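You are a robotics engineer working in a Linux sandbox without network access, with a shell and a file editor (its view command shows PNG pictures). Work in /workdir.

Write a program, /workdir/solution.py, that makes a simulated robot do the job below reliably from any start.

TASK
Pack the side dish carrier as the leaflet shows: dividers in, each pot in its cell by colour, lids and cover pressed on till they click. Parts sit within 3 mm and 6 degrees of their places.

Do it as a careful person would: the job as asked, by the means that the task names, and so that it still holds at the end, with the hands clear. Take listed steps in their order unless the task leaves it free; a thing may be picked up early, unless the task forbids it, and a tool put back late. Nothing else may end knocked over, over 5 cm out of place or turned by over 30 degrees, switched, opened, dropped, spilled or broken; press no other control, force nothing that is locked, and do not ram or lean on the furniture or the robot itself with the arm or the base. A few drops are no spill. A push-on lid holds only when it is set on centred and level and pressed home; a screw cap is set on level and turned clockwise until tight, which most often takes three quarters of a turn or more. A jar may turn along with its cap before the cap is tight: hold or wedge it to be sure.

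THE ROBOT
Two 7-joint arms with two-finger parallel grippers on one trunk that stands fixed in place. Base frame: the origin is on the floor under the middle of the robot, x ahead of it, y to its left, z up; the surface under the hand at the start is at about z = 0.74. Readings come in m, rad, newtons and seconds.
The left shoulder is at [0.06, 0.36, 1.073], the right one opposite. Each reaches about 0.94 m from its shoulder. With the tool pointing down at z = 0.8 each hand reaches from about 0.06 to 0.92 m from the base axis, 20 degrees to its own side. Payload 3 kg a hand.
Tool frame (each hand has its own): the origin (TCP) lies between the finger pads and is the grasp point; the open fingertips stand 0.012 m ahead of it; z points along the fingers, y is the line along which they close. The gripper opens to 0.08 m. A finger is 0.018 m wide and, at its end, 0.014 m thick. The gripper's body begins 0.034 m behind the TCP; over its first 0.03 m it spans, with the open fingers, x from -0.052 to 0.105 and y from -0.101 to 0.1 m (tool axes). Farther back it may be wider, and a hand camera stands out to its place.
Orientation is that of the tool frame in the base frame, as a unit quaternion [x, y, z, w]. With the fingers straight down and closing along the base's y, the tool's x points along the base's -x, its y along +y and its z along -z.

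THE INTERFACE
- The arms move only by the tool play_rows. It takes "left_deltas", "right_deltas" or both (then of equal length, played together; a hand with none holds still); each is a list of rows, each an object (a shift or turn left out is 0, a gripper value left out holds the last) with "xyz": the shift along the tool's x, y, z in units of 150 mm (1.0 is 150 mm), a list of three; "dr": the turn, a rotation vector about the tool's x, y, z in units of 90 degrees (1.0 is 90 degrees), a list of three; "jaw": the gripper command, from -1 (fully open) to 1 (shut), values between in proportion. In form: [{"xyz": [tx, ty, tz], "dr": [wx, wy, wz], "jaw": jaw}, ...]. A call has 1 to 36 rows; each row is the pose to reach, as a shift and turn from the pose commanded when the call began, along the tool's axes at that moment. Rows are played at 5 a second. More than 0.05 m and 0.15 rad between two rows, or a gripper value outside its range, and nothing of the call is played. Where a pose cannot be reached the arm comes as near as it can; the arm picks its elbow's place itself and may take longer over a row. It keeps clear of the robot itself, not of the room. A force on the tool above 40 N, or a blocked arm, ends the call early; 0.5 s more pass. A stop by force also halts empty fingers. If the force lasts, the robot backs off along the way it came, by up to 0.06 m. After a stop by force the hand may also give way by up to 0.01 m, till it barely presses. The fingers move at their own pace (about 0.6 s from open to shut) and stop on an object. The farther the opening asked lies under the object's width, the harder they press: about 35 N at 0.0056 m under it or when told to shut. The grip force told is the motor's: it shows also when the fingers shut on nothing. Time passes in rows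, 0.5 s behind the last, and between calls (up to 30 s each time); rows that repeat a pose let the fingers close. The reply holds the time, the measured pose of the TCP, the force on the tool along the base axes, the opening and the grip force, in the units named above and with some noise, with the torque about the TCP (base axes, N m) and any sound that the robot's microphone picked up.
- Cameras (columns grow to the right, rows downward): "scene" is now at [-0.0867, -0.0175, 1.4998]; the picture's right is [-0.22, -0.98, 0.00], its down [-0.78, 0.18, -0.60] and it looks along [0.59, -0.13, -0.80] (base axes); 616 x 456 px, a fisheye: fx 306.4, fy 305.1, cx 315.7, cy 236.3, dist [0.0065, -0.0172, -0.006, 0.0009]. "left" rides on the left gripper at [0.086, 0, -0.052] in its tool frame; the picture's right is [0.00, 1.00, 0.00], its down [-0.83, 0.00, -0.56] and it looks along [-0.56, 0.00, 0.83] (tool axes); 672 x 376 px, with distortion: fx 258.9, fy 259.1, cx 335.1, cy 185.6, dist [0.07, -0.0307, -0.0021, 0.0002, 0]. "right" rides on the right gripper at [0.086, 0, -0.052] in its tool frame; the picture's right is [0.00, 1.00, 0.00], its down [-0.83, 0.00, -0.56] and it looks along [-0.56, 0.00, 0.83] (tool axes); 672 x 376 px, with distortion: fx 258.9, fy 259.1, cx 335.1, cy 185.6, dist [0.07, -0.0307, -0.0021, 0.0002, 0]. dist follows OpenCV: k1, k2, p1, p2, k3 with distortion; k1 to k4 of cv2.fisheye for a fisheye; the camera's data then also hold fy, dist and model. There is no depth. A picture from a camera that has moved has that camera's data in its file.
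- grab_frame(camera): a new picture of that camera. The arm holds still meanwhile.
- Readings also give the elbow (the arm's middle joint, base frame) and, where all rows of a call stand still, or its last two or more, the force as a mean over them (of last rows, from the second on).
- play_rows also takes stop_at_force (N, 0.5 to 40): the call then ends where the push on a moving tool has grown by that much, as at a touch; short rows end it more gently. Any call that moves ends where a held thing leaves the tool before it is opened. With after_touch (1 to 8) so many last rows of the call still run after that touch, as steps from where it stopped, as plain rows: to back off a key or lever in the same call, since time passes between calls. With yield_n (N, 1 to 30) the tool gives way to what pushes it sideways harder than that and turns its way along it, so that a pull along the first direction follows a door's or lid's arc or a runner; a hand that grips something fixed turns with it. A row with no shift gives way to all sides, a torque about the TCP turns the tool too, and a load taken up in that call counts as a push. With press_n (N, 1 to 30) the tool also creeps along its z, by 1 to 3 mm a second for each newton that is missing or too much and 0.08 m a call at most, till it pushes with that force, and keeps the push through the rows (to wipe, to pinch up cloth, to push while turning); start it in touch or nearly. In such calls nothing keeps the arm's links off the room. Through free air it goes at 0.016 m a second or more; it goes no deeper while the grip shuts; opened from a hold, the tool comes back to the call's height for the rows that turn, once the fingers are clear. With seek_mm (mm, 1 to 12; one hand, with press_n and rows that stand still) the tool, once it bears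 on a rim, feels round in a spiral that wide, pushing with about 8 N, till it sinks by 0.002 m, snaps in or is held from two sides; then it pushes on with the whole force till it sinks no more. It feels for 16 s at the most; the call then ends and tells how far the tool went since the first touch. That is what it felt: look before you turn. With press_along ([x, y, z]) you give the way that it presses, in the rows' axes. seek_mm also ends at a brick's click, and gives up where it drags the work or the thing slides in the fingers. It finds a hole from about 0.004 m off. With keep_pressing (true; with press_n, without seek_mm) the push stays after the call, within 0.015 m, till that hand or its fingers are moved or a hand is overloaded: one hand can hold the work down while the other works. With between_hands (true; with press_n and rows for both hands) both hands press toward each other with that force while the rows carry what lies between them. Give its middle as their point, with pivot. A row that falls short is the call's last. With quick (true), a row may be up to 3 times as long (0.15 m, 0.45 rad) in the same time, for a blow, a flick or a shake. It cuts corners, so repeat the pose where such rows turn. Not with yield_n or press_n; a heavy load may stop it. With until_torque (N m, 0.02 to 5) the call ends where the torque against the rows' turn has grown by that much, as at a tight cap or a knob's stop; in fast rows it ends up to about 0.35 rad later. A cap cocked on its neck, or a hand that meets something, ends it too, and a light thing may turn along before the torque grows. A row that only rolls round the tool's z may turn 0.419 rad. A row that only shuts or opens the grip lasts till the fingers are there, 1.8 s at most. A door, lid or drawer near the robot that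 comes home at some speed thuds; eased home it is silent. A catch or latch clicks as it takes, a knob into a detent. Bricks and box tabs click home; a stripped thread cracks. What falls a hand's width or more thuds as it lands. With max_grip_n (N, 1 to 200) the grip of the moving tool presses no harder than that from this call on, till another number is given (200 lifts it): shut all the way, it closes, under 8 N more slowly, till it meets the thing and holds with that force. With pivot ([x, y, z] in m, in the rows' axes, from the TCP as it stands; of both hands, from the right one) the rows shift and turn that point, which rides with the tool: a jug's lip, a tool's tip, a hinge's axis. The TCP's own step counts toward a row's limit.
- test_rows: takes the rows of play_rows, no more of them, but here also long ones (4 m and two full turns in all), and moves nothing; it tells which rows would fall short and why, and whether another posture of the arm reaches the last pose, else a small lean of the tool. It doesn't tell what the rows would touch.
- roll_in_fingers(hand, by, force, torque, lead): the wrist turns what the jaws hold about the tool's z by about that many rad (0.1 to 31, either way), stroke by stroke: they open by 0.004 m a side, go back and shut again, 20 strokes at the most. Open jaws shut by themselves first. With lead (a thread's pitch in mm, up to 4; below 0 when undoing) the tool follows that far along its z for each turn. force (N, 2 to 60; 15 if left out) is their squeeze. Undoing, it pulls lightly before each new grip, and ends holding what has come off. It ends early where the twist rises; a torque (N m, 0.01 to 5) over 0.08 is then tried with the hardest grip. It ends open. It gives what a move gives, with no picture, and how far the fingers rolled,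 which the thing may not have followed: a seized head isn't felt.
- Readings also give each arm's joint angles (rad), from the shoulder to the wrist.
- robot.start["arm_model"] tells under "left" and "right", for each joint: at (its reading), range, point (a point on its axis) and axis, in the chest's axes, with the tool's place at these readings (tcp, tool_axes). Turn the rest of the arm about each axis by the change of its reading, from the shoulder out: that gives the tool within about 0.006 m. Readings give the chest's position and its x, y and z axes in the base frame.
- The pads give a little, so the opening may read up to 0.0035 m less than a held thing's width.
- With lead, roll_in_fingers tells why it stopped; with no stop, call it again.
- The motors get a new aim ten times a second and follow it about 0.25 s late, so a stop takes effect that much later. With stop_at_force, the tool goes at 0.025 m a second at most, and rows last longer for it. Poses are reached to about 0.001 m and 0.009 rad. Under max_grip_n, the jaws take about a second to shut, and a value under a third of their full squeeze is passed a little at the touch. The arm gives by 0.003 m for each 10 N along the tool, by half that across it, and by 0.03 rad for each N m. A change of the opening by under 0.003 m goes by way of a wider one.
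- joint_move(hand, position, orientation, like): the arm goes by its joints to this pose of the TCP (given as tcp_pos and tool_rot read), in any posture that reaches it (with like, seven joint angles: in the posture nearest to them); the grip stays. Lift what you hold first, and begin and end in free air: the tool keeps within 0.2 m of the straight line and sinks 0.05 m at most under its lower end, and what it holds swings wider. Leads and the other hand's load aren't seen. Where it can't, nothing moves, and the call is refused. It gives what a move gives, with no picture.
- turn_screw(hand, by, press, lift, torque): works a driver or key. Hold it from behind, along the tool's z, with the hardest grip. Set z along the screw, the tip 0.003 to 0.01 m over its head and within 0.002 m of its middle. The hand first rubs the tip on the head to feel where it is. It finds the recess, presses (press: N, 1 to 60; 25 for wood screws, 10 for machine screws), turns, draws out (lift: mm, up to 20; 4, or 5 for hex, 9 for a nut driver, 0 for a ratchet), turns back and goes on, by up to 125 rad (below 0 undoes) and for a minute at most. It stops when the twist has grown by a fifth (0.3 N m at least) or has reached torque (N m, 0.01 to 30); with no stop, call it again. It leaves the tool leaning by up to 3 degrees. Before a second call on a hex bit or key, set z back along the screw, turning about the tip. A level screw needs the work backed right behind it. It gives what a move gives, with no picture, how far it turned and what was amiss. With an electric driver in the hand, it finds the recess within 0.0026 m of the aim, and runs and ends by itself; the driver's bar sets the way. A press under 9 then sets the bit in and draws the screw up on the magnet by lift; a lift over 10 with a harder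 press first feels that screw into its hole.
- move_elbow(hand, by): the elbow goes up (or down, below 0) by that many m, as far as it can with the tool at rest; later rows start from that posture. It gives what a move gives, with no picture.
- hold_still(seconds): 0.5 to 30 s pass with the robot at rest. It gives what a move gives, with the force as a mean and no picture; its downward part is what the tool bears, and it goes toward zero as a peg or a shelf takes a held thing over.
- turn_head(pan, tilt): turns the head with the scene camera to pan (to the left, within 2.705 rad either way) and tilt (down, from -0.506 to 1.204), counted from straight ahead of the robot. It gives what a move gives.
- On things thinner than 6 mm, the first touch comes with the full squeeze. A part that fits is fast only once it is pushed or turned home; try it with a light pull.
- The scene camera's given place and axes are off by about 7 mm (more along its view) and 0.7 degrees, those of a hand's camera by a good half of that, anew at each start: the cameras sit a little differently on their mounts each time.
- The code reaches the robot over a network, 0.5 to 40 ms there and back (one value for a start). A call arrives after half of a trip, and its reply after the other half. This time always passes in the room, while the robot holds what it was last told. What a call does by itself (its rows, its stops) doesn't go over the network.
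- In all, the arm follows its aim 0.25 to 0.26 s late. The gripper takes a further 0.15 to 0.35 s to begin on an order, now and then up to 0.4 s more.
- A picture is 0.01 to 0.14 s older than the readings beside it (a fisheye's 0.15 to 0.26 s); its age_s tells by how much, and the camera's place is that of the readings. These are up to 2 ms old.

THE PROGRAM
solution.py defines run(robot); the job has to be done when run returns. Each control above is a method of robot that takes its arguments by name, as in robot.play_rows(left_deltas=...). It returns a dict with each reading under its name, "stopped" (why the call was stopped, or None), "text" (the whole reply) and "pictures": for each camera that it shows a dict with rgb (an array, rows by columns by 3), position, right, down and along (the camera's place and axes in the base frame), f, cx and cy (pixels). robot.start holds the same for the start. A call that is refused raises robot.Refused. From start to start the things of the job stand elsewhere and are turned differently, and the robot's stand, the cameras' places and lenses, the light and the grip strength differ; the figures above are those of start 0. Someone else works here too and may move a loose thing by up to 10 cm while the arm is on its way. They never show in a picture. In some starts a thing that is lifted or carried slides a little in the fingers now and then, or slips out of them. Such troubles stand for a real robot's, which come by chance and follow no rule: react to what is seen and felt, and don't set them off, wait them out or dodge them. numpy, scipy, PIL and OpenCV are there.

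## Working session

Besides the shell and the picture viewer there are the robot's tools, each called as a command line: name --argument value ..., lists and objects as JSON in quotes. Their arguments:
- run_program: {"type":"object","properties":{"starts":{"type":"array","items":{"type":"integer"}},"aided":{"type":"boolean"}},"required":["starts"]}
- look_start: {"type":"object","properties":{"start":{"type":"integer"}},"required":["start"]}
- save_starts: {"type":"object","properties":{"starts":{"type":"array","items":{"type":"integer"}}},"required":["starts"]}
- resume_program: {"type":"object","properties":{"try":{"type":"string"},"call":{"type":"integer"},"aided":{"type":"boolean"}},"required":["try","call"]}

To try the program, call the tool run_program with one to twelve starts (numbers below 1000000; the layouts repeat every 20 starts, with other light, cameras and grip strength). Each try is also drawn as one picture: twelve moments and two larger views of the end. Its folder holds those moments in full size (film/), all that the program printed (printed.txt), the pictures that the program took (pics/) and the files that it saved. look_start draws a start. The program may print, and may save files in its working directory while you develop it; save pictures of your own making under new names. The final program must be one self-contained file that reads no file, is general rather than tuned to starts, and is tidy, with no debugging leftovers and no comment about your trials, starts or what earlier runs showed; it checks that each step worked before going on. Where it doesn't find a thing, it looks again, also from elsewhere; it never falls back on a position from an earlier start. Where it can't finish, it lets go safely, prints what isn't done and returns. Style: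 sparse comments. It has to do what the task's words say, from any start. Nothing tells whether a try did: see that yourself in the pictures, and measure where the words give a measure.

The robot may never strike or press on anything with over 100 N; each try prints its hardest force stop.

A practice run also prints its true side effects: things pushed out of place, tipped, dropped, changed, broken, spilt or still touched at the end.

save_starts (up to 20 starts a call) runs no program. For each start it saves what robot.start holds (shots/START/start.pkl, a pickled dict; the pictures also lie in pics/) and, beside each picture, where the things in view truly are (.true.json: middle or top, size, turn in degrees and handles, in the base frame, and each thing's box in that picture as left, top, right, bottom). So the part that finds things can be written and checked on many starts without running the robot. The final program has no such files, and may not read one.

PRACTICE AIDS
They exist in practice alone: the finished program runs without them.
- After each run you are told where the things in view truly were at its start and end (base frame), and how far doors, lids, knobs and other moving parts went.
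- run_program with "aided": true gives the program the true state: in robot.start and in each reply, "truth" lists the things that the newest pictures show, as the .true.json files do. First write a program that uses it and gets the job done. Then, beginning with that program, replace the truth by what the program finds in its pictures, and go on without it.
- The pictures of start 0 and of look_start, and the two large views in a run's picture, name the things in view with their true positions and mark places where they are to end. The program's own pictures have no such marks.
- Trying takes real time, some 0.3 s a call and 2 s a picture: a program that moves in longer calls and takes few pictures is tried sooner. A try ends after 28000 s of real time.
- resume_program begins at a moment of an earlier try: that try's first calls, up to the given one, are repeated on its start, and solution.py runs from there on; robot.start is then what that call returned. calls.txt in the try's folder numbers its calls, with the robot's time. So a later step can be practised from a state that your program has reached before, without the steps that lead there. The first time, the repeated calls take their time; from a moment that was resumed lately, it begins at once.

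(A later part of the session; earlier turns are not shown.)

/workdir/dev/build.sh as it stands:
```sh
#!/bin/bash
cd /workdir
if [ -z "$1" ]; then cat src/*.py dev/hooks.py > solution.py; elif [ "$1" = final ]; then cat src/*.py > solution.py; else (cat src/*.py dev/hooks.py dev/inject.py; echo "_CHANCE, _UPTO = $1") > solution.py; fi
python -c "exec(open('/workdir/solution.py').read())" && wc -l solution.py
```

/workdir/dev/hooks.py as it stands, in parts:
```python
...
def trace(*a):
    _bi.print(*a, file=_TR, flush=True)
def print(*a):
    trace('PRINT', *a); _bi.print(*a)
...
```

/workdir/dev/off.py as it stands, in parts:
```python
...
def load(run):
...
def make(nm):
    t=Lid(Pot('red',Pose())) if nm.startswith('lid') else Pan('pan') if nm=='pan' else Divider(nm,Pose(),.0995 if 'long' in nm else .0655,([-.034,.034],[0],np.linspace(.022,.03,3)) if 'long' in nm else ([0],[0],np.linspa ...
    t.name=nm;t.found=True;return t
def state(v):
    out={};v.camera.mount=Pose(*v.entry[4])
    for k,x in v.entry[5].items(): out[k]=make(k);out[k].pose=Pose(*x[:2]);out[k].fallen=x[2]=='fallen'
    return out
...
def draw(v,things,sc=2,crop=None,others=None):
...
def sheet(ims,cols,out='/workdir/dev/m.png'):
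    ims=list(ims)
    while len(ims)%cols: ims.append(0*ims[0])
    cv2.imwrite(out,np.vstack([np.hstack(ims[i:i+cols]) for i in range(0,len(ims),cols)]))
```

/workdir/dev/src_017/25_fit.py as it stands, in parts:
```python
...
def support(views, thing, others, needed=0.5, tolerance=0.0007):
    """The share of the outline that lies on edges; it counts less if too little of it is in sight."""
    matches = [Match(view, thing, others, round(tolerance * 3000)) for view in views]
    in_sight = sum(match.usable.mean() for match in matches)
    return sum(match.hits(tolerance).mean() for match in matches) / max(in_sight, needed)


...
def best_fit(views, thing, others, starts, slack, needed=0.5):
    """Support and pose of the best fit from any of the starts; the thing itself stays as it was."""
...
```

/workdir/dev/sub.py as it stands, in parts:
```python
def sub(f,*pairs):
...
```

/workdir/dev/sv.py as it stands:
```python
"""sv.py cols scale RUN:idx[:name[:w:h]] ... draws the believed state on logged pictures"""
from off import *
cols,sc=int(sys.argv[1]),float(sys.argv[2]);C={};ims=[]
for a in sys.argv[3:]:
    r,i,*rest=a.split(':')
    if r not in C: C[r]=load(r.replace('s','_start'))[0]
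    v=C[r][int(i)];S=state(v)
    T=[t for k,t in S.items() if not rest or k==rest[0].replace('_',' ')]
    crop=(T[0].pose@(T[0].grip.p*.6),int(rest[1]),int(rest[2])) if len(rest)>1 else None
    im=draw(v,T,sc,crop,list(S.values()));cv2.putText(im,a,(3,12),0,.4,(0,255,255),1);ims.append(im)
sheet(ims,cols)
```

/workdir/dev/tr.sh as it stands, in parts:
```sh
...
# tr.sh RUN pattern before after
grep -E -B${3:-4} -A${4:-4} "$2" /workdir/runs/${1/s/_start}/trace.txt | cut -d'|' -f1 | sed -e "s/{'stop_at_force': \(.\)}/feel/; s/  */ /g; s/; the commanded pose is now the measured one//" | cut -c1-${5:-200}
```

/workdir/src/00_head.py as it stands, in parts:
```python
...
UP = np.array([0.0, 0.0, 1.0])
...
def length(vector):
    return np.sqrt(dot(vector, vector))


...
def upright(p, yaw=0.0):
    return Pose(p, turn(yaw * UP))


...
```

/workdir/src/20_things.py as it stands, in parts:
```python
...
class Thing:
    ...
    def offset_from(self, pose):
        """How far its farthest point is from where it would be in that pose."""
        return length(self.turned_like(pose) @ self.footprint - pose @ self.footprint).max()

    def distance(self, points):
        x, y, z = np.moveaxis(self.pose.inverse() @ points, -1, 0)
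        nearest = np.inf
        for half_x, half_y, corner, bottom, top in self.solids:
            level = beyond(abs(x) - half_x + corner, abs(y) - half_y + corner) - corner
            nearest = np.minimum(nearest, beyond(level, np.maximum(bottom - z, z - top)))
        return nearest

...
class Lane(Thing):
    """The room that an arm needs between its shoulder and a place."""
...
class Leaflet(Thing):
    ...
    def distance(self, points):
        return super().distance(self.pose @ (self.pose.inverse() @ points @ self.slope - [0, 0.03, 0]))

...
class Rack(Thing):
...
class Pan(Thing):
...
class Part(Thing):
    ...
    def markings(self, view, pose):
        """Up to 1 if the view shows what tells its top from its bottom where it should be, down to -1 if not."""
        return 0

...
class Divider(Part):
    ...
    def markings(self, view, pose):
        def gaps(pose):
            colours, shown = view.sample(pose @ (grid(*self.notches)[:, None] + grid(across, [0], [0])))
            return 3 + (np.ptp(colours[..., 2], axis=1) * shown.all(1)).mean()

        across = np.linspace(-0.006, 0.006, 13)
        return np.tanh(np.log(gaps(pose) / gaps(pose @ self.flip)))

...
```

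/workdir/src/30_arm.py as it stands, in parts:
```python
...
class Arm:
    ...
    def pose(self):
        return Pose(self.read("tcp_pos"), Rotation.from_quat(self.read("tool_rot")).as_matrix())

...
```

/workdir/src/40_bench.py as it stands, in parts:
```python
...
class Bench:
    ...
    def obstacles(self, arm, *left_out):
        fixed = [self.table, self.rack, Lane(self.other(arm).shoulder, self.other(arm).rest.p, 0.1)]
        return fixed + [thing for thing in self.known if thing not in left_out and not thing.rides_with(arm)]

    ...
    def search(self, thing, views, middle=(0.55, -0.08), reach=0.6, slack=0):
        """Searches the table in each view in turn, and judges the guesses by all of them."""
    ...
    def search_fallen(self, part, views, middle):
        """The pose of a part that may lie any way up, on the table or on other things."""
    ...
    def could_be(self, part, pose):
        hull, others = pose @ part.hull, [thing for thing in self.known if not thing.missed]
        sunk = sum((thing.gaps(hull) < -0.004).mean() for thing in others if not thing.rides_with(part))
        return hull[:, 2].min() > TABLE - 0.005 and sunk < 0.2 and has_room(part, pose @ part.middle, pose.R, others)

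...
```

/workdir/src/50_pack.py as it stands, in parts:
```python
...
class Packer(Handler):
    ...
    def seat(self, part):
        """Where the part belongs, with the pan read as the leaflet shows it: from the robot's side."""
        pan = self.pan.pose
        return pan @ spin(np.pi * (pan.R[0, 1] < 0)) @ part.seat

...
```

View /workdir/dev/m.png

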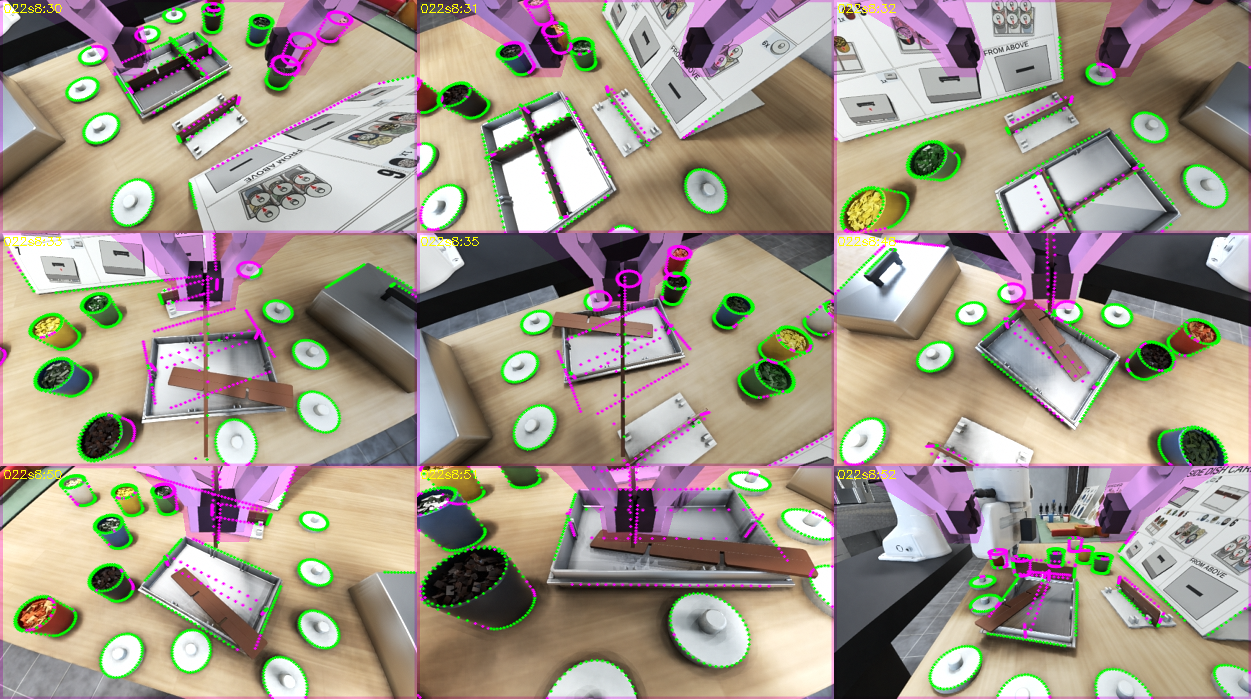

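```bash
cd /workdir/dev; grep -n -E "press_n|FALLEN|PLAN|PRINT|INJECT" ../runs/022_start10/trace.txt | cut -d'|' -f1 | sed -e "s/  */ /g; s/; the commanded pose is now the measured one//; s/ divider//" | cut -c1-210 | head -70
```

```text
49:PLAN long right cost 1.8 [ 0. 0. 36.] [-0.08 0. 0. ] open 0.013 makeshift False yaw 0.00 0s
61:INJECT long row 11 [ 0.611 -0.1321 0.8357]
64:PRINT Trying again: the long has left the fingers.
75:FALLEN long True pics [15, 16, 17] s 0.84 at [ 0.6113 -0.1312 0.7617] err[ 0.3 -0.2 0.7] tilt 0/0 6s
82:PLAN left short right cost 1.5 [-18. 0. 36.] [0. 0. 0.] open 0.013 makeshift False yaw 0.00 0s
94:INJECT left short row 3 [ 0.7278 -0.1472 0.8361]
97:PRINT Trying again: the left short has left the fingers.
108:FALLEN left short True pics [22, 23, 24] s 0.96 at [ 0.7032 -0.1295 0.7446] err[ 0.2 -0.5 0.6] tilt 97/100 2s
111: #75 t165.5 r n8 [ 0.7038 -0.1289 0.7594] y0.05 e[ 0.9 0.3 -0.4] [ 0 -6 -4] F[-4.6, -1.4, 11.3] w0.0399 {'press_n': 12} 
112: #76 t166.8 r n10 [ 0.7048 -0.1272 0.7598] y0.05 e[ 8.1 -122.5 0.4] [ 2 -8 -402] F[-0.6, 0.5, -0.7] w0.0399 {'press_n': 12, 'stop_at_force': 12} TOUCH 
128:FALLEN left short True pics [28, 29, 30] s 0.99 at [ 0.7042 -0.1257 0.7445] err[-0.8 0.3 0.5] tilt 99/100 2s
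131: #92 t195.8 r n8 [ 0.7044 -0.1253 0.7594] y0.05 e[ 0.4 0.3 -0.4] [ 0 -6 -2] F[-2.3, -1.8, 10.9] w0.04 {'press_n': 12} 
132: #93 t197.2 r n10 [ 0.705 -0.1196 0.7598] y0.05 e[ 7. -118.7 0.4] [ -1 -4 -404] F[0.3, 0.2, 0.3] w0.04 {'press_n': 12, 'stop_at_force': 12} TOUCH 
148:FALLEN left short True pics [34, 35, 36] s 0.99 at [ 0.7062 -0.1182 0.7444] err[-0.8 -0.2 -0.6] tilt 101/100 2s
151: #109 t226.1 r n8 [ 0.7063 -0.1173 0.7595] y0.04 e[-0.1 0.8 -0.3] [ 2 -8 -2] F[-2.4, -1.8, 10.6] w0.04 {'press_n': 12} 
152: #110 t227.9 r n10 [ 0.7076 -0.1004 0.7598] y0.04 e[ 6.2 -107.1 0.3] [ -2 -9 -398] F[-0.1, -0.2, 2.1] w0.04 {'press_n': 12, 'stop_at_force': 12} TOUCH 
168:FALLEN left short True pics [40, 41, 42] s 0.98 at [ 0.7078 -0.1005 0.7448] err[-0.2 -0.5 -0.2] tilt 102/100 2s
171: #126 t256.9 r n8 [ 0.708 -0.0994 0.7595] y0.03 e[ 0.2 0. -0.5] [ 2 -6 -2] F[-1.6, 0.3, 10.7] w0.04 {'press_n': 12} 
172: #127 t259.0 r n10 [ 0.709 -0.0773 0.7598] y0.01 e[ 5.8 -126.7 0.3] [ -1 -8 378] F[-0.9, -0.3, 0.7] w0.0398 {'press_n': 12, 'stop_at_force': 12} TOUCH 
188:FALLEN left short True pics [46, 47, 48] s 0.99 at [ 0.7095 -0.078 0.744 ] err[-0.5 0. -0. ] tilt 104/100 2s
191: #143 t287.8 r n8 [ 0.7096 -0.0775 0.7593] y0.01 e[ 0.2 0. -0.4] [ 0 -4 2] F[-2.3, -0.2, 12.2] w0.0401 {'press_n': 12} 
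192: #144 t289.4 r n10 [ 0.7099 -0.064 0.7597] y-0.01 e[ 16.3 -110.9 0.4] [ -1 -6 384] F[-0.1, -0.2, 1.0] w0.0401 {'press_n': 12, 'stop_at_force': 12} TOUCH 
208:FALLEN left short True pics [52, 53, 54] s 0.99 at [ 0.7106 -0.0683 0.744 ] err[-0.4 -0.3 -1. ] tilt 102/100 2s
211: #160 t318.4 r n8 [ 0.7111 -0.0682 0.7597] y-0.01 e[ 0.7 0.9 -0.3] [0 0 0] F[-4.3, -2.6, 11.8] w0.0398 {'press_n': 12} 
212: #161 t320.1 r n10 [ 0.7099 -0.0574 0.7599] y-0.02 e[ 13.5 -89.3 0.2] [ 0 -10 -8] F[-1.4, -1.2, 1.0] w0.0404 {'press_n': 12, 'stop_at_force': 12} TOUCH 
228:FALLEN left short True pics [58, 59, 60] s 0.93 at [ 0.7645 -0.0629 0.7617] err[ 0.5 0.1 -0.3] tilt 2/0 2s
229:PLAN left short right cost 1.7 [18. 0. 32.] [-0.08 0. 0. ] open 0.013 makeshift False yaw 0.00 0s
249: #189 t366.0 r n10 [ 0.6269 -0.0966 0.7762] y0.07 e[ 0.1 0. -18.9] [-4 -2 0] F[-0.6, -0.1, 11.0] w0.0023 {'press_n': 10, 'yield_n': 3} 
259:PLAN right short right cost 0.7 [-18. 0. 32.] [0. 0. 0.] open 0.013 makeshift False yaw 0.00 0s
263:PRINT The right short has moved.
264:PLAN right short right cost 0.7 [18. 0. 32.] [0. 0. 0.] open 0.013 makeshift False yaw 0.00 0s
275:PRINT Trying again: the fingers shut to 0 mm on the right short.
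286:FALLEN right short True pics [70, 71, 72] s 0.99 at [ 0.7102 -0.0559 0.7444] err[0.2 0.1 0.4] tilt 101/100 2s
290: #218 t420.2 r n8 [ 0.7103 -0.0563 0.7609] y3.11 e[ 0.5 0.4 -0.4] [ 1 -4 0] F[-2.6, -2.4, 11.7] w0.0397 {'press_n': 12} 
291: #219 t421.5 r n10 [ 0.7105 -0.0542 0.7614] y3.12 e[ 14.5 -23.8 0.5] [ -2 -9 -389] F[-0.3, -0.9, 2.0] w0.0394 {'press_n': 12, 'stop_at_force': 12} TOUCH 
307:FALLEN right short True pics [76, 77, 78] s 0.98 at [ 0.7104 -0.0538 0.745 ] err[0.4 0.2 1. ] tilt 105/100 2s
309:PLAN right short left cost 15.3 [ 50. -10.9 14.2] [-0.27 -2.28 1.77] open 0.050 makeshift True yaw 3.14 0s
312:PRINT Trying again: the hand met something on its way down to the right short.
328:FALLEN right short True pics [82, 83, 84] s 1.00 at [ 0.71 -0.0535 0.7444] err[0. 0.5 0.4] tilt 99/100 2s
332: #253 t490.8 r n8 [ 0.7095 -0.0535 0.7607] y3.12 e[ 0.6 -0.3 -0.3] [ 2 -2 2] F[-5.0, -0.9, 12.0] w0.0395 {'press_n': 12} 
333: #254 t492.2 r n10 [ 0.7094 -0.05 0.7609] y3.12 e[ 13.7 -21.8 0.2] [-2 -8 1] F[0.6, -1.3, 2.1] w0.04 {'press_n': 12, 'stop_at_force': 12} TOUCH 
349:FALLEN right short True pics [88, 89, 90] s 0.99 at [ 0.7109 -0.0516 0.744 ] err[-0.1 0.4 -0. ] tilt 102/100 2s
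352: #270 t522.9 r n8 [ 0.7112 -0.0505 0.7608] y3.11 e[ 0.9 0.7 -0.5] [-3 -6 -3] F[-6.3, -3.0, 13.3] w0.0394 {'press_n': 12} 
353: #271 t524.5 r n10 [ 0.7075 -0.0445 0.7607] y-3.09 e[ 11. -18.3 -0.1] [ -10 -10 -328] F[-0.2, -0.3, 1.0] w0.0399 {'press_n': 12, 'stop_at_force': 12} TOUCH 
369:FALLEN right short True pics [94, 95, 96] s 0.98 at [ 0.7111 -0.0502 0.7447] err[ 0.1 -0.2 0.7] tilt 102/100 2s
372: #287 t555.8 r n8 [ 0.7116 -0.0501 0.7608] y3.11 e[ 1.1 0.3 -0.4] [ 2 -4 -3] F[-4.9, -1.6, 11.9] w0.0398 {'press_n': 12} 
373: #288 t557.2 r n10 [ 0.7105 -0.0474 0.7612] y3.13 e[ 13.7 -22.7 0.4] [ -6 -9 -376] F[-0.2, -0.5, 2.3] w0.0395 {'press_n': 12, 'stop_at_force': 12} TOUCH 
389:FALLEN right short True pics [100, 101, 102] s 0.98 at [ 0.7118 -0.0488 0.7438] err[-0.2 0.2 -0.2] tilt 101/100 2s
390:PLAN blue pot right cost 0.0 [ 0. 0. 47.5] [0. 0. 0.] open 0.080 makeshift False yaw 0.52 0s
405:PLAN blue pot right cost 0.0 [ 0. 0. 47.5] [0. 0. 0.] open 0.080 makeshift False yaw 0.00 0s
420:PLAN blue pot right cost 0.0 [ 0. 0. 47.5] [0. 0. 0.] open 0.080 makeshift False yaw 0.00 0s
435:PLAN blue pot right cost 0.0 [ 0. 0. 47.5] [0. 0. 0.] open 0.080 makeshift False yaw 0.00 0s
450:PLAN blue pot right cost 0.0 [ 0. 0. 47.5] [0. 0. 0.] open 0.080 makeshift False yaw 0.00 0s
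465:PLAN blue pot right cost 0.0 [ 0. 0. 47.5] [0. 0. 0.] open 0.080 makeshift False yaw 0.00 0s
480:PLAN blue pot right cost 0.0 [ 0. 0. 47.5] [0. 0. 0.] open 0.080 makeshift False yaw 0.00 0s
495:PLAN blue pot right cost 0.0 [ 0. 0. 47.5] [0. 0. 0.] open 0.080 makeshift False yaw 0.00 0s
510:PLAN blue pot right cost 0.0 [ 0. 0. 47.5] [0. 0. 0.] open 0.080 makeshift False yaw 0.00 0s
525:PLAN blue pot right cost 0.0 [ 0. 0. 47.5] [0. 0. 0.] open 0.080 makeshift False yaw 0.00 0s
540:PLAN blue pot right cost 0.0 [ 0. 0. 47.5] [0. 0. 0.] open 0.080 makeshift False yaw 0.00 0s
555:PRINT SKIP right short the right short divider would not go into its place
557:PRINT The carrier is packed.
```

```bash
cd /workdir/dev; sed -n '256,276p' ../runs/022_start10/trace.txt | cut -d'|' -f1 | sed -e "s/  */ /g; s/ divider//" | cut -c1-190; python sv.py 3 0.62 022s10:23 022s10:58 022s10:59 022s10:66 022s10:67 022s10:68 022s10:69 022s10:71 022s10:101
```

```text
track left short None 1.00->1.00 fit 0.99 [ 0.7 -0.3 0. ] [0 0 1] at [ 0.6084 -0.0981 0.7445] y0.074 moved 0.7 err[-0.5 -0.1 0.5] tilt 0/0 0s
INSPECT [('left short', True, 0.7)]
 #195 t374.1 l n14 [0.3706 0.5501 1.0393] y-0.70 e[ 0.6 0.1 -0.7] [-1 -4 -4] F[0.4, -0.6, 0.3] w0.0799 
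PLAN right short right cost 0.7 [-18. 0. 32.] [0. 0. 0.] open 0.013 makeshift False yaw 0.00 0s
 #196 t376.5 r n9 [ 0.7478 -0.1401 0.9141] y0.92 e[-0.1 0.3 0.8] [-2 1 0] F[0.3, -0.3, 0.2] w0.0795 
 #197 picture 67 right
track right short None 0.03->0.54 fit 0.09 [-4.7 -0.7 0. ] [ 0 0 -29] at [ 0.722 -0.0602 0.745 ] y1.561 moved 77.9 err[12. -4.2 18. ] tilt 0/100 0s
PRINT The right short has moved.
PLAN right short right cost 0.7 [18. 0. 32.] [0. 0. 0.] open 0.013 makeshift False yaw 0.00 0s
 #198 t378.3 r n4 [ 0.7121 -0.0727 0.9144] y0.86 e[1. 0.3 1.1] [ 0 -1 4] F[0.3, 1.1, -0.5] w0.0795 
 #199 picture 68 right
track right short None 0.07->0.51 fit 0.49 [-5.4 3.2 0. ] [ 0 0 -26] at [ 0.7166 -0.0569 0.745 ] y1.536 moved 7.8 err[ 6.6 -0.9 18. ] tilt 0/100 0s
 #200 t380.8 r n8 [ 0.7177 -0.0384 0.8068] y1.53 e[ 0.4 0.5 -0.2] [-1 1 -5] F[0.7, -1.0, -0.5] w0.0125 
 #201 t384.6 l n15 [0.5082 0.0393 0.9017] y-1.10 e[-1.4 0.7 0.9] [-2 3 -4] F[0.5, -0.7, 0.9] w0.0799 
 #202 t386.7 r n8 [ 0.7177 -0.0376 0.7773] y1.53 e[0.4 1.3 0.3] [-1 1 -5] F[-0.3, 1.0, -0.1] w0.0125 {'stop_at_force': 4} 
 #203 picture 69 right
gone? right short False sight 0.69 share 0.47
 #204 t388.2 r n3 [ 0.7176 -0.0376 0.7773] y1.53 e[0.2 0.9 0.2] [ 7 1 -4] F[0.0, 0.2, -0.3] w0.0 {'max_grip_n': 30} 
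 #205 t389.2 r n2 [ 0.7176 -0.0376 0.7772] y1.53 e[0.2 0.7 0.1] [ 6 1 -4] F[0.0, -0.1, -0.5] w0.0 {'max_grip_n': 30} 
PRINT Trying again: the fingers shut to 0 mm on the right short.
 #206 t390.3 r n2 [ 0.7176 -0.0376 0.7772] y1.53 e[0.1 0.5 0. ] [ 6 1 -3] F[-0.1, -0.4, 0.3] w0.0131 
```

View /workdir/dev/m.png

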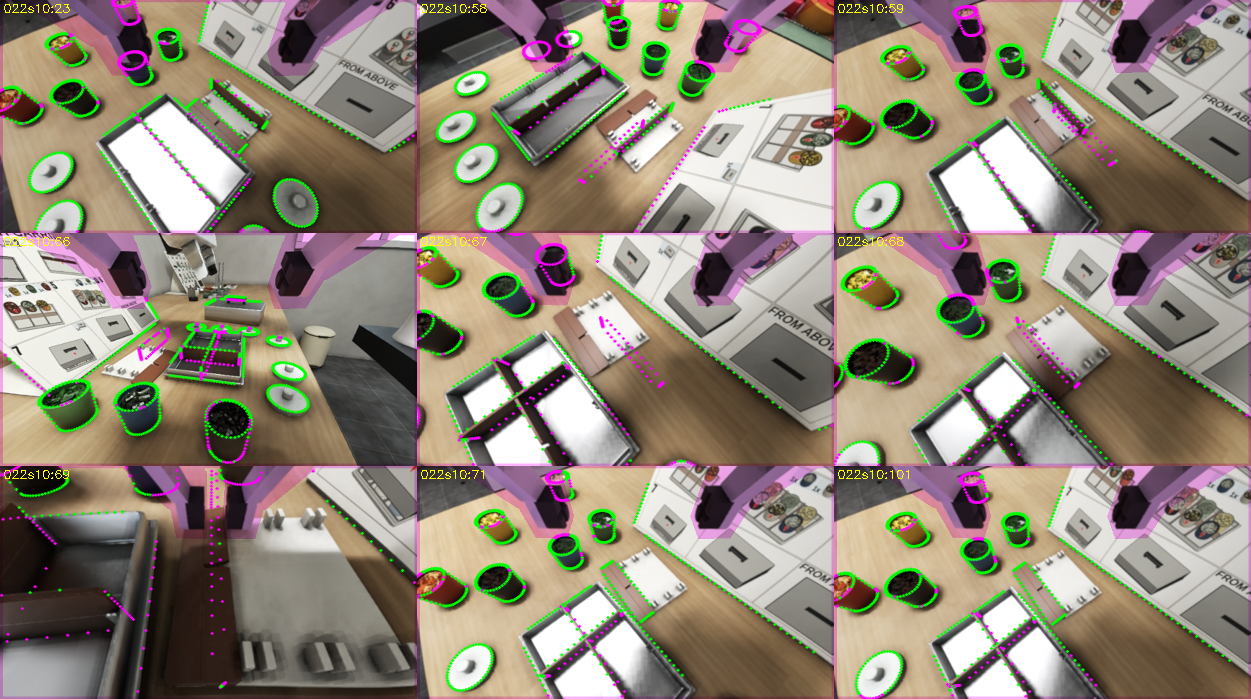

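```bash
cd /workdir/dev; python sv.py 3 1.3 022s18:15:pan:320:220 022s18:16:pan:320:220 022s18:17:pan:320:220 022s18:23:pan:320:220 022s18:24:pan:320:220 022s18:25:pan:320:220; cat t15.py; cat ../src/25_fit.py
```

```text
"""search_fallen on logged look-arounds: RUN:first_picture:name"""
from off import *
NM=dict(red='kimchi', green='spinach', yellow='radish', black='black', white='sprout', blue='seaweed',left='short',right='short')
ims=[];C={}
for a in sys.argv[1:]:
    run,i,name=a.split(':');name=name.replace('_',' ');i=int(i)
    if name[0]=='L': name=f'lid of the {name[1:]} pot'
    if run not in C: C[run]=load(run.replace('s','_start'))[0]
    V=C[run];vs=[V[i+k] for k in range(3)];S=state(vs[0]);t=S[name]
    for x in S.values(): x.missed=x is t
    B=Bench.__new__(Bench);B.things=list(S.values());key=NM.get(name.split()[0],name.split()[0])
    place=np.mean([v.pose@(.29*UP) for v in vs],0)[:2]
    T=[x for v in vs for x in v.entry[6] or [] if key in x['name']]
    tr=max(T,key=lambda x:min([1]+[length(o.pose@o.middle-x['centre']) for o in S.values() if o is not t and type(o) is type(t) and o.radius==t.radius])) if T else dict(centre=np.zeros(3),tilt=None)
    out=f"{a} tilt {tr['tilt']}:"
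    for k in range(3):
        t0=time.time();p0=t.pose;p=B.search_fallen(t,vs,place)
        if p: t.pose=p;out+=f" e{length(p@(t.solids[-1][4]/2*UP)-tr['centre'])*1000:.1f} t{np.degrees(p.tilt):.0f} s{support(vs,t,B.known,1.2):.2f} |"
        else: out+=' None |'
        if k==2: ims+=[draw(vs[1],[t],1.6,(t.pose@t.middle if p or not T else np.array(tr['centre']),170,130),B.known)]
        t.pose=p0
    print(out,f'{time.time()-t0:.0f}s')
sheet(ims,min(5,len(ims)))

# ---------------------------------------------------------------- matching outlines

def hidden(thing, points, eye, others):
    """What is down in the pan counts as hidden, as the steel mirrors it, unless a fallen thing has to be made out."""
    rays = points[:, None] + (eye - points)[:, None] * np.linspace(0.1, 0.9, 40)[:, None] ** 2
    blocked = np.zeros(len(points), bool)
    for other in others:
        if other is not thing and other.distance(rays[::4, ::4]).min() < 0.03:
            blocked |= (other.gaps(rays) if thing.fallen else other.distance(rays)).min(1) < 0.001
    return blocked


def contrast(change, cues):
    expected = dot(change, cues[..., :3])
    return expected + (expected > -2) * cues[..., 3] * length(change * [1, 1, 0.6])


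class Match:
    """The edges that a view shows within some pixels of a thing's outline."""

    def __init__(self, view, thing, others, window):
        pose, eye = thing.pose, view.pose.p
        points, normals, cues, shown = (column[0] for column in thing.outline((pose.inverse() @ eye)[None], 12))
        points, normals, cues = pose @ points[shown], normals[shown] @ pose.R.T, cues[shown]
        pixel = length(points - eye)[:, None] / view.picture["f"]
        steps = np.arange(-window - 1.5, window + 1.51, 0.25)
        colours, clear = view.sample(points[:, None] + (normals * pixel)[:, None] * steps[:, None])
        slope, steps = contrast(colours[:, 8:] - colours[:, :-8], cues[:, None]), steps[5:-5]
        before, here, after = slope[:, :-2], slope[:, 1:-1], slope[:, 2:]
        peaks = np.where((here > before) & (here >= after), here, 0)
        best = np.arange(len(points)), np.argmax(peaks / (1 + (steps / window) ** 2), 1)
        bend = np.minimum(before + after - 2 * here, -1e-6)[best]
        self.points, self.normals = points, normals / pixel
        self.usable = clear[:, 4:-4].all(1) & ~hidden(thing, points, eye, others)
        self.offsets = steps[best[1]] + 0.125 * np.clip((before - after)[best] / bend, -1, 1)
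        self.weights = self.usable * np.clip(peaks[best] / 6 - 0.5, 0, 1)

    def hits(self, tolerance):
        return self.weights * (abs(self.offsets) < np.maximum(1.2, tolerance * length(self.normals)))

    def rates(self, frame):
        """Pixels by which each edge point moves for shifts along and turns about a frame's axes."""
        return np.hstack([self.normals @ frame.R, np.cross(self.points - frame.p, self.normals) @ frame.R])


def support(views, thing, others, needed=0.5, tolerance=0.0007):
    """The share of the outline that lies on edges; it counts less if too little of it is in sight."""
    matches = [Match(view, thing, others, round(tolerance * 3000)) for view in views]
    in_sight = sum(match.usable.mean() for match in matches)
    return sum(match.hits(tolerance).mean() for match in matches) / max(in_sight, needed)


def fit(views, slacks, others, windows=(4, 2.5, 1.5, 1.5)):
    """Moves things or camera mounts within their slack till the outlines lie on the edges."""
    slack = np.concatenate(list(slacks.values()))
    used = np.zeros(len(slack))
    columns = {item: slice(6 * index, 6 * index + 6) for index, item in enumerate(slacks)}
    pairs = [(view, item) for view in views for item in slacks if isinstance(item, Thing)]
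    for window in windows:
        rows = []
        for view, thing in pairs:
            match = Match(view, thing, others, window)
            rate = np.zeros((len(match.points), len(slack)))
            rate[:, columns[thing]] = match.rates(thing.pose @ thing.grip)
            if view.camera in columns:
                rate[:, columns[view.camera]] = -match.rates(view.pose)
            rows.append((rate * slack, match.offsets, match.weights))
        rates, offsets, weights = (np.concatenate(column) for column in zip(*rows))
        step = np.zeros(len(slack))
        for scale in window * np.array([1, 0.5, 0.3, 0.25, 0.25, 0.25]):
            weighted = rates.T * weights / (1 + ((offsets - rates @ step) / scale) ** 2)
            step = np.linalg.solve(weighted @ rates + np.eye(len(slack)), weighted @ offsets - used)
        used += step
        for item in slacks:
            item.nudge((step * slack)[columns[item]])


def rough_scores(views, thing, places, axes, gap):
    """How well the colours change across the outline, for many poses at once."""
    total = seen = expected = 0
    for view in views:
        points, normals, cues, shown = thing.outline(((view.pose.p - places)[:, None] @ axes)[:, 0], 4)
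        (inner, clear), (outer, also) = (view.sample((points + way * normals) @ axes.swapaxes(-1, -2) + places[:, None])
                                         for way in (-gap, gap))
        scores, usable = np.tanh(contrast(outer - inner, cues) / 20), shown & clear & also
        if thing.fallen:
            scores = (scores + 2 * thing.has_tint(tints(inner)) - thing.has_tint(tints(outer))) / 3
        total, seen, expected = total + (scores * usable).sum(1), seen + usable.sum(1), expected + shown.sum(1)
    return total / np.maximum(seen, 0.7 * expected / len(views) ** 0.5)


def hunt(views, thing, others, middles, axes, spread, gap, count=5):
    """A random search that scatters the best poses less and less; it starts from middles and axes of the thing."""
    brood = max(1, 3000 // len(middles))
    for scale in [1, *(0.5 * 0.75 ** np.arange(8))]:
        steps = RANDOM.normal(size=(len(middles), brood, 6)) * scale * np.asarray(spread)
        steps[:, 0] = 0
        middles = (middles[:, None] + steps[..., :3] @ axes.swapaxes(1, 2)).reshape(-1, 3)
        axes = np.repeat(axes, brood, 0) @ turn(steps[..., 3:].reshape(-1, 3))
        scores = rough_scores(views, thing, middles - axes @ thing.middle, axes, 0.0012 + gap * scale ** 0.7)
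        scores *= has_room(thing, middles, axes, others)
        family = 1 if scale == 1 else brood
        best = scores.reshape(-1, family).argmax(1) + np.arange(0, len(scores), family)
        best = best[np.argsort(-scores[best])[:6 * count]]
        middles, axes, brood = middles[best], axes[best], 30
    return [Pose(middle, turned) @ Pose(-thing.middle) for middle, turned in zip(middles[:count], axes)]


def measure(views, thing, others, slack, reach=1.0, needed=0.5):
    """Support and pose of the best fit close to where the thing is thought to be."""
    score, pose = best_fit(views, thing, others, [thing.pose], slack, needed)
    if score < thing.sure:
        spread = np.multiply(slack, reach)
        starts = hunt(views, thing, others, thing.pose @ thing.middle[None], thing.pose.R[None], spread, 0.002)
        score, pose = best_fit(views, thing, others, [thing.pose] + starts, slack, needed)
    return score, pose


def guesses(view, thing, places, turns, step, count):
    """The poses that fit best among all places and turns, no two of them close together."""
    found = []
    if len(places):
        scores = np.array([rough_scores([view], thing, places, axes, 0.7 * step) for axes in turns])
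        while len(found) < count and scores.max() > 0.15:
            row, column = np.unravel_index(scores.argmax(), scores.shape)
            found.append(Pose(places[column], turns[row]))
            scores[:, length(places - places[column]) < 2.5 * step] = 0
    return found


def table_guesses(view, thing, others, middle, reach):
    """Likely poses on the free table around a place."""
    offsets = np.arange(-reach, reach, thing.search_step)
    places = grid(offsets, offsets, [0])
    places = places[length(places) < reach] + [middle[0], middle[1], TABLE + thing.rest]
    places = places[view.shows(places + thing.grip.p) & (length((places - view.pose.p)[:, :2]) < 0.5)]
    if len(places):
        places = places[thing.colour_fits(view, places)]
    places = places[is_free(places + 0.005 * UP, thing, others)]
    return guesses(view, thing, places, [turn(yaw * UP) for yaw in thing.search_yaws], thing.search_step, 4)


def is_free(places, thing, others, room=0.015):
    free = np.ones(places.shape[:-1], bool)
    for other in others:
        if other is not thing and not other.rides_with(thing):
            free &= other.distance(places) > room
    return free


def has_room(thing, middles, axes, others):
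    """Whether poses are above the table, and not those of another thing of the same kind."""
    probes = middles + np.multiply.outer([-0.7, 0, 0.7], thing.radius * axes[..., 0])
    alike = [other for other in others if type(other) is type(thing) and not other.missed]
    return is_free(probes, thing, alike, 0.007).any(0) & (probes[..., 2] > TABLE - 0.002).all(0)


def best_fit(views, thing, others, starts, slack, needed=0.5):
    """Support and pose of the best fit from any of the starts; the thing itself stays as it was."""
    before, best = thing.local, (0.0, None)
    for thing.pose in starts:
        fit(views, {thing: slack}, others, (6, 4, 2.5, 1.5, 1.5))
        score = support(views, thing, others, needed)
        if score > best[0] + 0.02:
            best = score, thing.pose
    thing.local = before
    return best
```

View /workdir/dev/m.png

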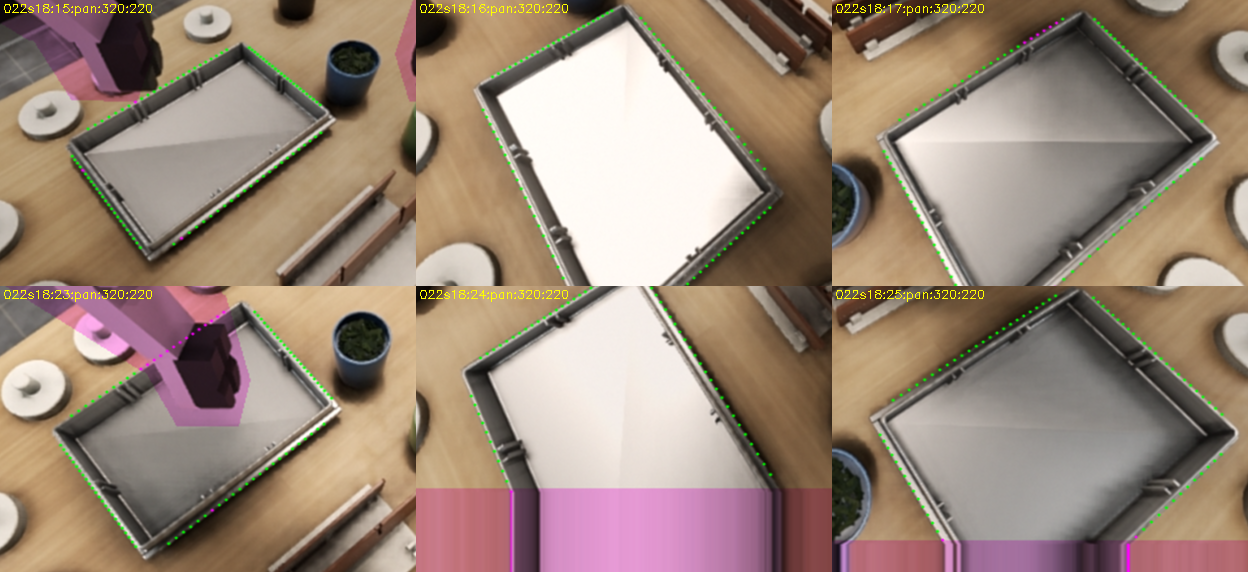

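```bash
cd /workdir/dev; cat off.py | head -60; cat > t26.py <<'EOF'
from off import *
V=load('022_start8')[0]
for i in (27,30):
    vs=[V[i+k] for k in range(3)];S=state(vs[0]);t=S['left short divider']
    for x in S.values(): x.missed=x is t
    B=Packer.__new__(Packer);B.things=list(S.values());B.pan=S['pan']
    t.seat=upright([-0.034,0,Pan.floor],np.pi/2)
    t.holder=None;t.pose=B.seat(t);t.fallen=True
    print('seat support',support(vs,t,B.known,1.2),[round(t.markings(v,t.pose),2) for v in vs])
    place=np.mean([v.pose@(.29*UP) for v in vs],0)[:2]
    for k in range(3):
        t.pose=B.seat(t);p=B.search_fallen(t,vs,place);t.pose=p
        print(i,p.p,np.degrees(p.tilt),support(vs,t,B.known,1.2),t.offset_from(B.seat(t)))
EOF
python t26.py
```

```text
import glob,pickle,json,time,sys
for f in sorted(glob.glob('/workdir/src/*.py')): exec(compile(open(f).read(),f,'exec'))
np.set_printoptions(suppress=True,linewidth=220,precision=2)
def load(run):
    run=glob.glob(f'/workdir/runs/{run}')[0]; n=int(run.split('start')[1].split('_')[0])
    try: S=pickle.load(open(run+'/start.pkl','rb'))
    except FileNotFoundError: S=pickle.load(open(f'/workdir/shots/{n}/start.pkl','rb'))
    L=pickle.load(open(run+'/log.pkl','rb'))
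    cams={h:Camera(S['pictures'][h],Pose(S[h+'_tcp_pos'],turn(turn_vector(np.transpose(S['chest axes'])@np.transpose(S['arm_model'][h]['tool_axes']))))) for h in('left','right')}
    class Views(list):
        def __getitem__(s,i):
            v=list.__getitem__(s,i)
            if v is None:
                e=L[i]
                if e[1]['rgb'].ndim<3: e[1]['rgb']=cv2.imdecode(e[1]['rgb'],1)
                v=s[i]=View(e[1],cams[e[0]]);v.hand=e[0];v.tool=v.nominal@LENS.inverse();v.entry=e
                v.hide_fingers(v.tool,e[2].get(e[0]+'_gripper_width',0.08))
            return v
    return Views([None]*len(L)),cams,n
COL=['red','green','yellow','black','white','blue']
def make(nm):
    t=Lid(Pot('red',Pose())) if nm.startswith('lid') else Pan('pan') if nm=='pan' else Divider(nm,Pose(),.0995 if 'long' in nm else .0655,([-.034,.034],[0],np.linspace(.022,.03,3)) if 'long' in nm else ([0],[0],np.linspace(.004,.012,3))) if 'divider' in nm else Cover('cover',Pose()) if 'cover' in nm else Leaflet(nm) if 'leaf' in nm else Pot(nm.split()[0],Pose())
    t.name=nm;t.found=True;return t
def state(v):
    out={};v.camera.mount=Pose(*v.entry[4])
    for k,x in v.entry[5].items(): out[k]=make(k);out[k].pose=Pose(*x[:2]);out[k].fallen=x[2]=='fallen'
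    return out
def truth(n):
    T=json.load(open(f'/workdir/shots/{n%20}/pics/000_scene.true.json'))['things'];out=[]
    for t in T:
        nm=t['name']
        th=make('pan' if 'pan' in nm else nm if 'pot' not in nm else 'lid' if 'lid' in nm else COL[[k in nm for k in('kimchi','spinach','radish','black','sprout','seaweed')].index(True)]+' pot')
        th.pose=upright([*t['centre'][:2],TABLE+th.rest],np.radians(t.get('yaw') or 0));th.true=th.pose;out.append(th)
    return out
def draw(v,things,sc=2,crop=None,others=None):
    im=v.picture['rgb'][...,::-1].copy(); im[v.clear==0]=im[v.clear==0]*[1,.7,1]
    im=cv2.resize(im,None,fx=sc,fy=sc,interpolation=cv2.INTER_CUBIC)
    for t in things:
        m=Match(v,t,things if others is None else others,1.5)
        for u,w,o in zip(v.project(m.points),m.weights,m.offsets):
            if abs(u).max()<2000: cv2.circle(im,tuple(map(int,np.round(((u+.5)*sc-.5)*16))),14,(0,255,0) if w>.3 and abs(o)<1.2 else (255,0,255),-1,cv2.LINE_AA,4)
    if crop is not None:
        u=v.project(crop[0]);w,h=crop[1:];im=cv2.getRectSubPix(im,(int(w*sc),int(h*sc)),(float(round(u[0]*sc)),float(round(u[1]*sc))))
    return np.ascontiguousarray(im[::-1,::-1])
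def sheet(ims,cols,out='/workdir/dev/m.png'):
    ims=list(ims)
    while len(ims)%cols: ims.append(0*ims[0])
    cv2.imwrite(out,np.vstack([np.hstack(ims[i:i+cols]) for i in range(0,len(ims),cols)]))
seat support 0.7210654430521739 [np.float32(-0.08), np.float32(0.47), np.float32(-0.08)]
27 [ 0.65 -0.03  0.75] 97.96250490467114 0.6627431237904978 0.2423328314643375
27 [ 0.65 -0.03  0.75] 104.56229200729136 0.6783707695388886 0.2140009149093688
27 [ 0.65 -0.03  0.75] 104.2275914524489 0.674274090643288 0.24262577647655056
seat support 0.7480121695906209 [np.float32(0.01), np.float32(-0.47), np.float32(0.56)]
30 [0.51 0.01 0.75] 1.5414535492924455 0.8164482125692821 0.0012922889609255105
30 [0.51 0.01 0.75] 1.5867562776136381 0.8132178047846349 0.0013574065971018118
30 [0.51 0.01 0.74] 1.5088030277197886 0.8183404044497734 0.001190601210157971
```

```bash
cd /workdir/dev; cat > t26.py <<'EOF'
from off import *
V=load('022_start8')[0]
for i in (27,):
    vs=[V[i+k] for k in range(3)];S=state(vs[0]);t=S['left short divider']
    for x in S.values(): x.missed=x is t
    B=Packer.__new__(Packer);B.things=list(S.values());B.pan=S['pan']
    t.seat=upright([-0.034,0,Pan.floor],np.pi/2)
    t.holder=None;t.pose=B.seat(t);t.fallen=True
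    ims=[draw(v,[t],2.5,(t.pose@t.middle,160,130),B.known) for v in vs]
    s,p=best_fit(vs,t,B.known,[t.pose],[.01]*3+[0,0,.2],1.2);print(s,p.p,t.offset_from(p),B.could_be(t,p))
sheet(ims,3)
EOF
python t26.py
```

```text
0.705304878412369 [0.5  0.01 0.74] 0.001146761848283513 True
```

View /workdir/dev/m.png

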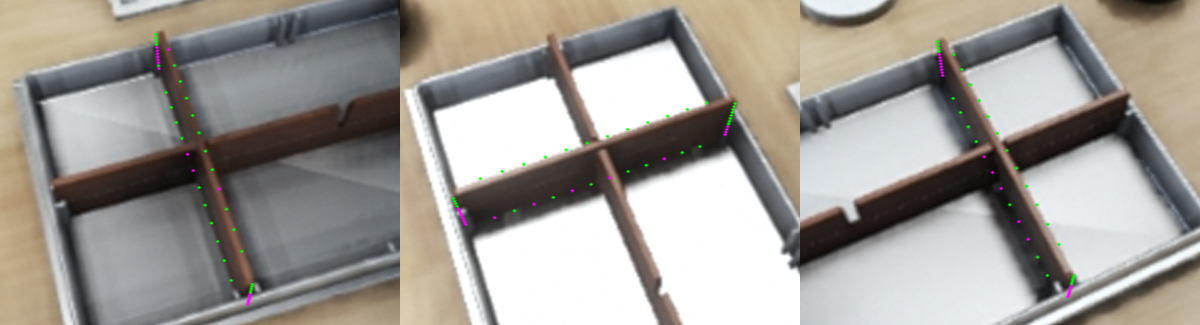

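```bash
cd /workdir/dev; cat > t26.py <<'EOF'
from off import *
import re
for d in sorted(glob.glob('/workdir/runs/0[12]*')):
    try: L=[l for l in open(d+'/trace.txt') if l.startswith('FALLEN') and 'divider' in l]
    except FileNotFoundError: continue
    if not L or int(d.split('/')[-1][:3])<17: continue
    V=load(d.split('/')[-1])[0];out=[]
    for l in L:
        name=re.match('FALLEN (.*divider)',l)[1];i=int(re.search(r'pics \[(\d+)',l)[1])
        vs=[V[i+k] for k in range(3)];S=state(vs[0]);t=S[name]
        B=Packer.__new__(Packer);B.things=list(S.values());B.pan=S['pan']
        t.seat=upright([0,0,Pan.floor]) if 'long' in name else upright([-0.034 if 'left' in name else .034,0,Pan.floor],np.pi/2)
        t.fallen=False;seat=B.seat(t)
        s,p=best_fit(vs,t,B.known,[seat],t.seat_slack)
        e=min([1]+[length(seat@t.middle-x['centre']) for v in vs for x in v.entry[6] or [] if name.split()[-2] in x['name']])
        if s>.35 or e<.015: out.append(f'{name[:5]}@{i} s{s:.2f} e{e*1000:.0f}')
    print(d[-10:],len(L),out)
EOF
python t26.py
```

```text
017_start8 1 []
19_start10 12 []
19_start13 4 []
019_start2 5 ['long @15 s0.90 e1']
019_start3 3 ['right@39 s0.98 e0']
019_start5 3 ['long @15 s0.36 e16', 'left @27 s0.98 e1']
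019_start8 12 ['right@82 s0.35 e68']
20_start10 13 ['long @15 s0.98 e0']
20_start16 8 ['left @26 s0.86 e1', 'left @29 s0.97 e1', 'left @35 s0.92 e1', 'left @38 s0.97 e1', 'left @41 s0.97 e1', 'left @48 s1.00 e1', 'left @51 s0.95 e1']
20_start18 7 []
020_start4 8 ['long @15 s0.97 e0']
020_start8 4 ['left @27 s0.97 e1', 'left @30 s1.00 e1', 'right@37 s0.94 e1']
22_start10 14 ['long @15 s0.96 e1']
22_start18 9 ['long @23 s0.38 e188', 'long @45 s0.35 e189']
022_start8 7 ['left @27 s0.89 e0', 'left @30 s0.98 e0']
```

```bash
cd /workdir/dev; cat sub.py; python - <<'EOF'
from sub import sub
sub('50', '''    def find(self, thing):
        super().find(thing)
''', '''    def search_fallen(self, part, views, middle):
        """A divider may have dropped straight into its slots."""
        score, pose = best_fit(views, part, self.known, [self.seat(part)] * (part in self.dividers), part.seat_slack)
        part.fallen = True
        return pose if score > 0.75 else super().search_fallen(part, views, middle)

    def find(self, thing):
        super().find(thing)
''')
sub('30', 'stop_at_force=12', 'stop_at_force=26')
sub('45', '''            room = min(thing.distance(spot[None])[0] for thing in obstacles[1:]) - part.solids[0][1]
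''', '''            room = min(thing.distance(spot) - 0.03 * thing.astray for thing in obstacles[1:]) - part.solids[0][1]
''')
EOF
cat ../src/00_head.py; python - <<'EOF'
from off import *
s=np.array([.5,0,.74])
for t in (Rack('r'),Leaflet('l'),Pan('p'),Lane(np.zeros(3),s,.1),make('red pot')): print(t.distance(s),t.distance(s[None]))
EOF
./build.sh "{'Divider': 1.0}, 3; _LATE = 0"
```

```text
def sub(f,*pairs):
    import glob
    f,=glob.glob('/workdir/src/'+f+'*') or [f]
    s=open(f).read()
    for a,b in zip(pairs[::2],pairs[1::2]):
        if isinstance(a,tuple):
            assert s.count(a[0])==1,(f,a[0],s.count(a[0]))
            i=s.index(a[0]);j=s.index(a[1],i+len(a[0])) if a[1] else len(s);s=s[:i]+b+s[j:]
            continue
        assert s.count(a)==1,(f,a,s.count(a))
        s=s.replace(a,b)
    open(f,'w').write(s)
"""Packs the side dish carrier: dividers, pots by colour, lids, cover. Units: m, rad, N."""
from collections import namedtuple
from contextlib import suppress
from itertools import product
from operator import itemgetter

import cv2
import numpy as np
from scipy.spatial.transform import Rotation

TABLE = 0.74
UP = np.array([0.0, 0.0, 1.0])
FINGERS_DOWN = np.diag([-1.0, 1.0, -1.0])
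RANDOM = np.random.default_rng(0)


# ---------------------------------------------------------------- geometry

def turn(vector):
    return Rotation.from_rotvec(vector).as_matrix()


def turn_vector(matrix):
    return Rotation.from_matrix(matrix).as_rotvec()


def dot(a, b):
    return np.einsum("...i,...i", a, b)


def length(vector):
    return np.sqrt(dot(vector, vector))


def beyond(a, b):
    """Signed distance from a right-angled corner, given those from its two faces."""
    return np.hypot(np.maximum(a, 0), np.maximum(b, 0)) + np.minimum(np.maximum(a, b), 0)


def unit(vector):
    return vector / (length(vector)[..., None] + 1e-12)


def wrap(angle, period=2 * np.pi):
    return (angle + period / 2) % period - period / 2


def grid(*axes):
    return np.stack(np.meshgrid(*axes, indexing="ij"), -1).reshape(-1, len(axes))


def spokes(angles):
    return np.stack([np.cos(angles), np.sin(angles), np.zeros_like(angles)], -1)


def ring(radius, height, count=16):
    return radius * spokes(np.arange(count) * 2 * np.pi / count) + height * UP


class Pose:
    def __init__(self, p=(0, 0, 0), R=np.eye(3)):
        self.p, self.R = np.array(p, float), np.array(R, float)

    def __matmul__(self, other):
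        if isinstance(other, Pose):
            return Pose(self @ other.p, self.R @ other.R)
        return np.asarray(other) @ self.R.T + self.p

    def inverse(self):
        return Pose(-self.p @ self.R, self.R.T)

    def shifted(self, by):
        return Pose(self.p + by, self.R)

    def at_height(self, z):
        return Pose([self.p[0], self.p[1], z], self.R)

    def backed(self, by):
        return self.shifted(-by * self.R[:, 2])

    def nudged(self, step):
        return self @ Pose(step[:3], turn(step[3:]))

    @property
    def yaw(self):
        return np.arctan2(-self.R[0, 1], self.R[1, 1])

    @property
    def tilt(self):
        return np.arccos(np.clip(self.R[2, 2], -1, 1))


def alike(a, b):
    corners = [[0, -0.03, 0], [0, 0.03, 0], [0, 0, -0.04]]
    return length(a @ corners - b @ corners).max() < 0.015


def spin(yaw):
    return Pose(R=turn(yaw * UP))


def upright(p, yaw=0.0):
    return Pose(p, turn(yaw * UP))


def tool_pose(p, yaw=0.0, lean=0.0):
    """Fingers down; a positive lean points them away from the hand camera's side."""
    return Pose(p, turn(yaw * UP) @ turn([0, -lean, 0]) @ FINGERS_DOWN)


0.8503481639893156 [0.85]
0.5643721313255803 [0.56]
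0.8169485907938149 [0.82]
-0.09999999999999998 [-0.1]
0.8404237026643168 [0.84]
1746 solution.py
```

```bash
cd /workdir/dev; python - <<'EOF'
from sub import sub
sub('50', '[self.seat(part)] * (part in self.dividers)', '[self.seat(part)]', 'return pose if score > 0.75', 'return pose if part in self.dividers and score > 0.75')
EOF
./build.sh "{'Divider': 1.0}, 3; _LATE = 0"; python mock.py 022s8:27:left_short_divider 2>&1 | tail -5
```

```text
1746 solution.py
022s8:27:left_short_divider
    r 8 [513.14  -2.74 931.47] z [-0.39  0.   -0.92] x [-0.92  0.    0.39]
  right cost 0.0 makeshift False 0 open 0.000 done True 0s
```

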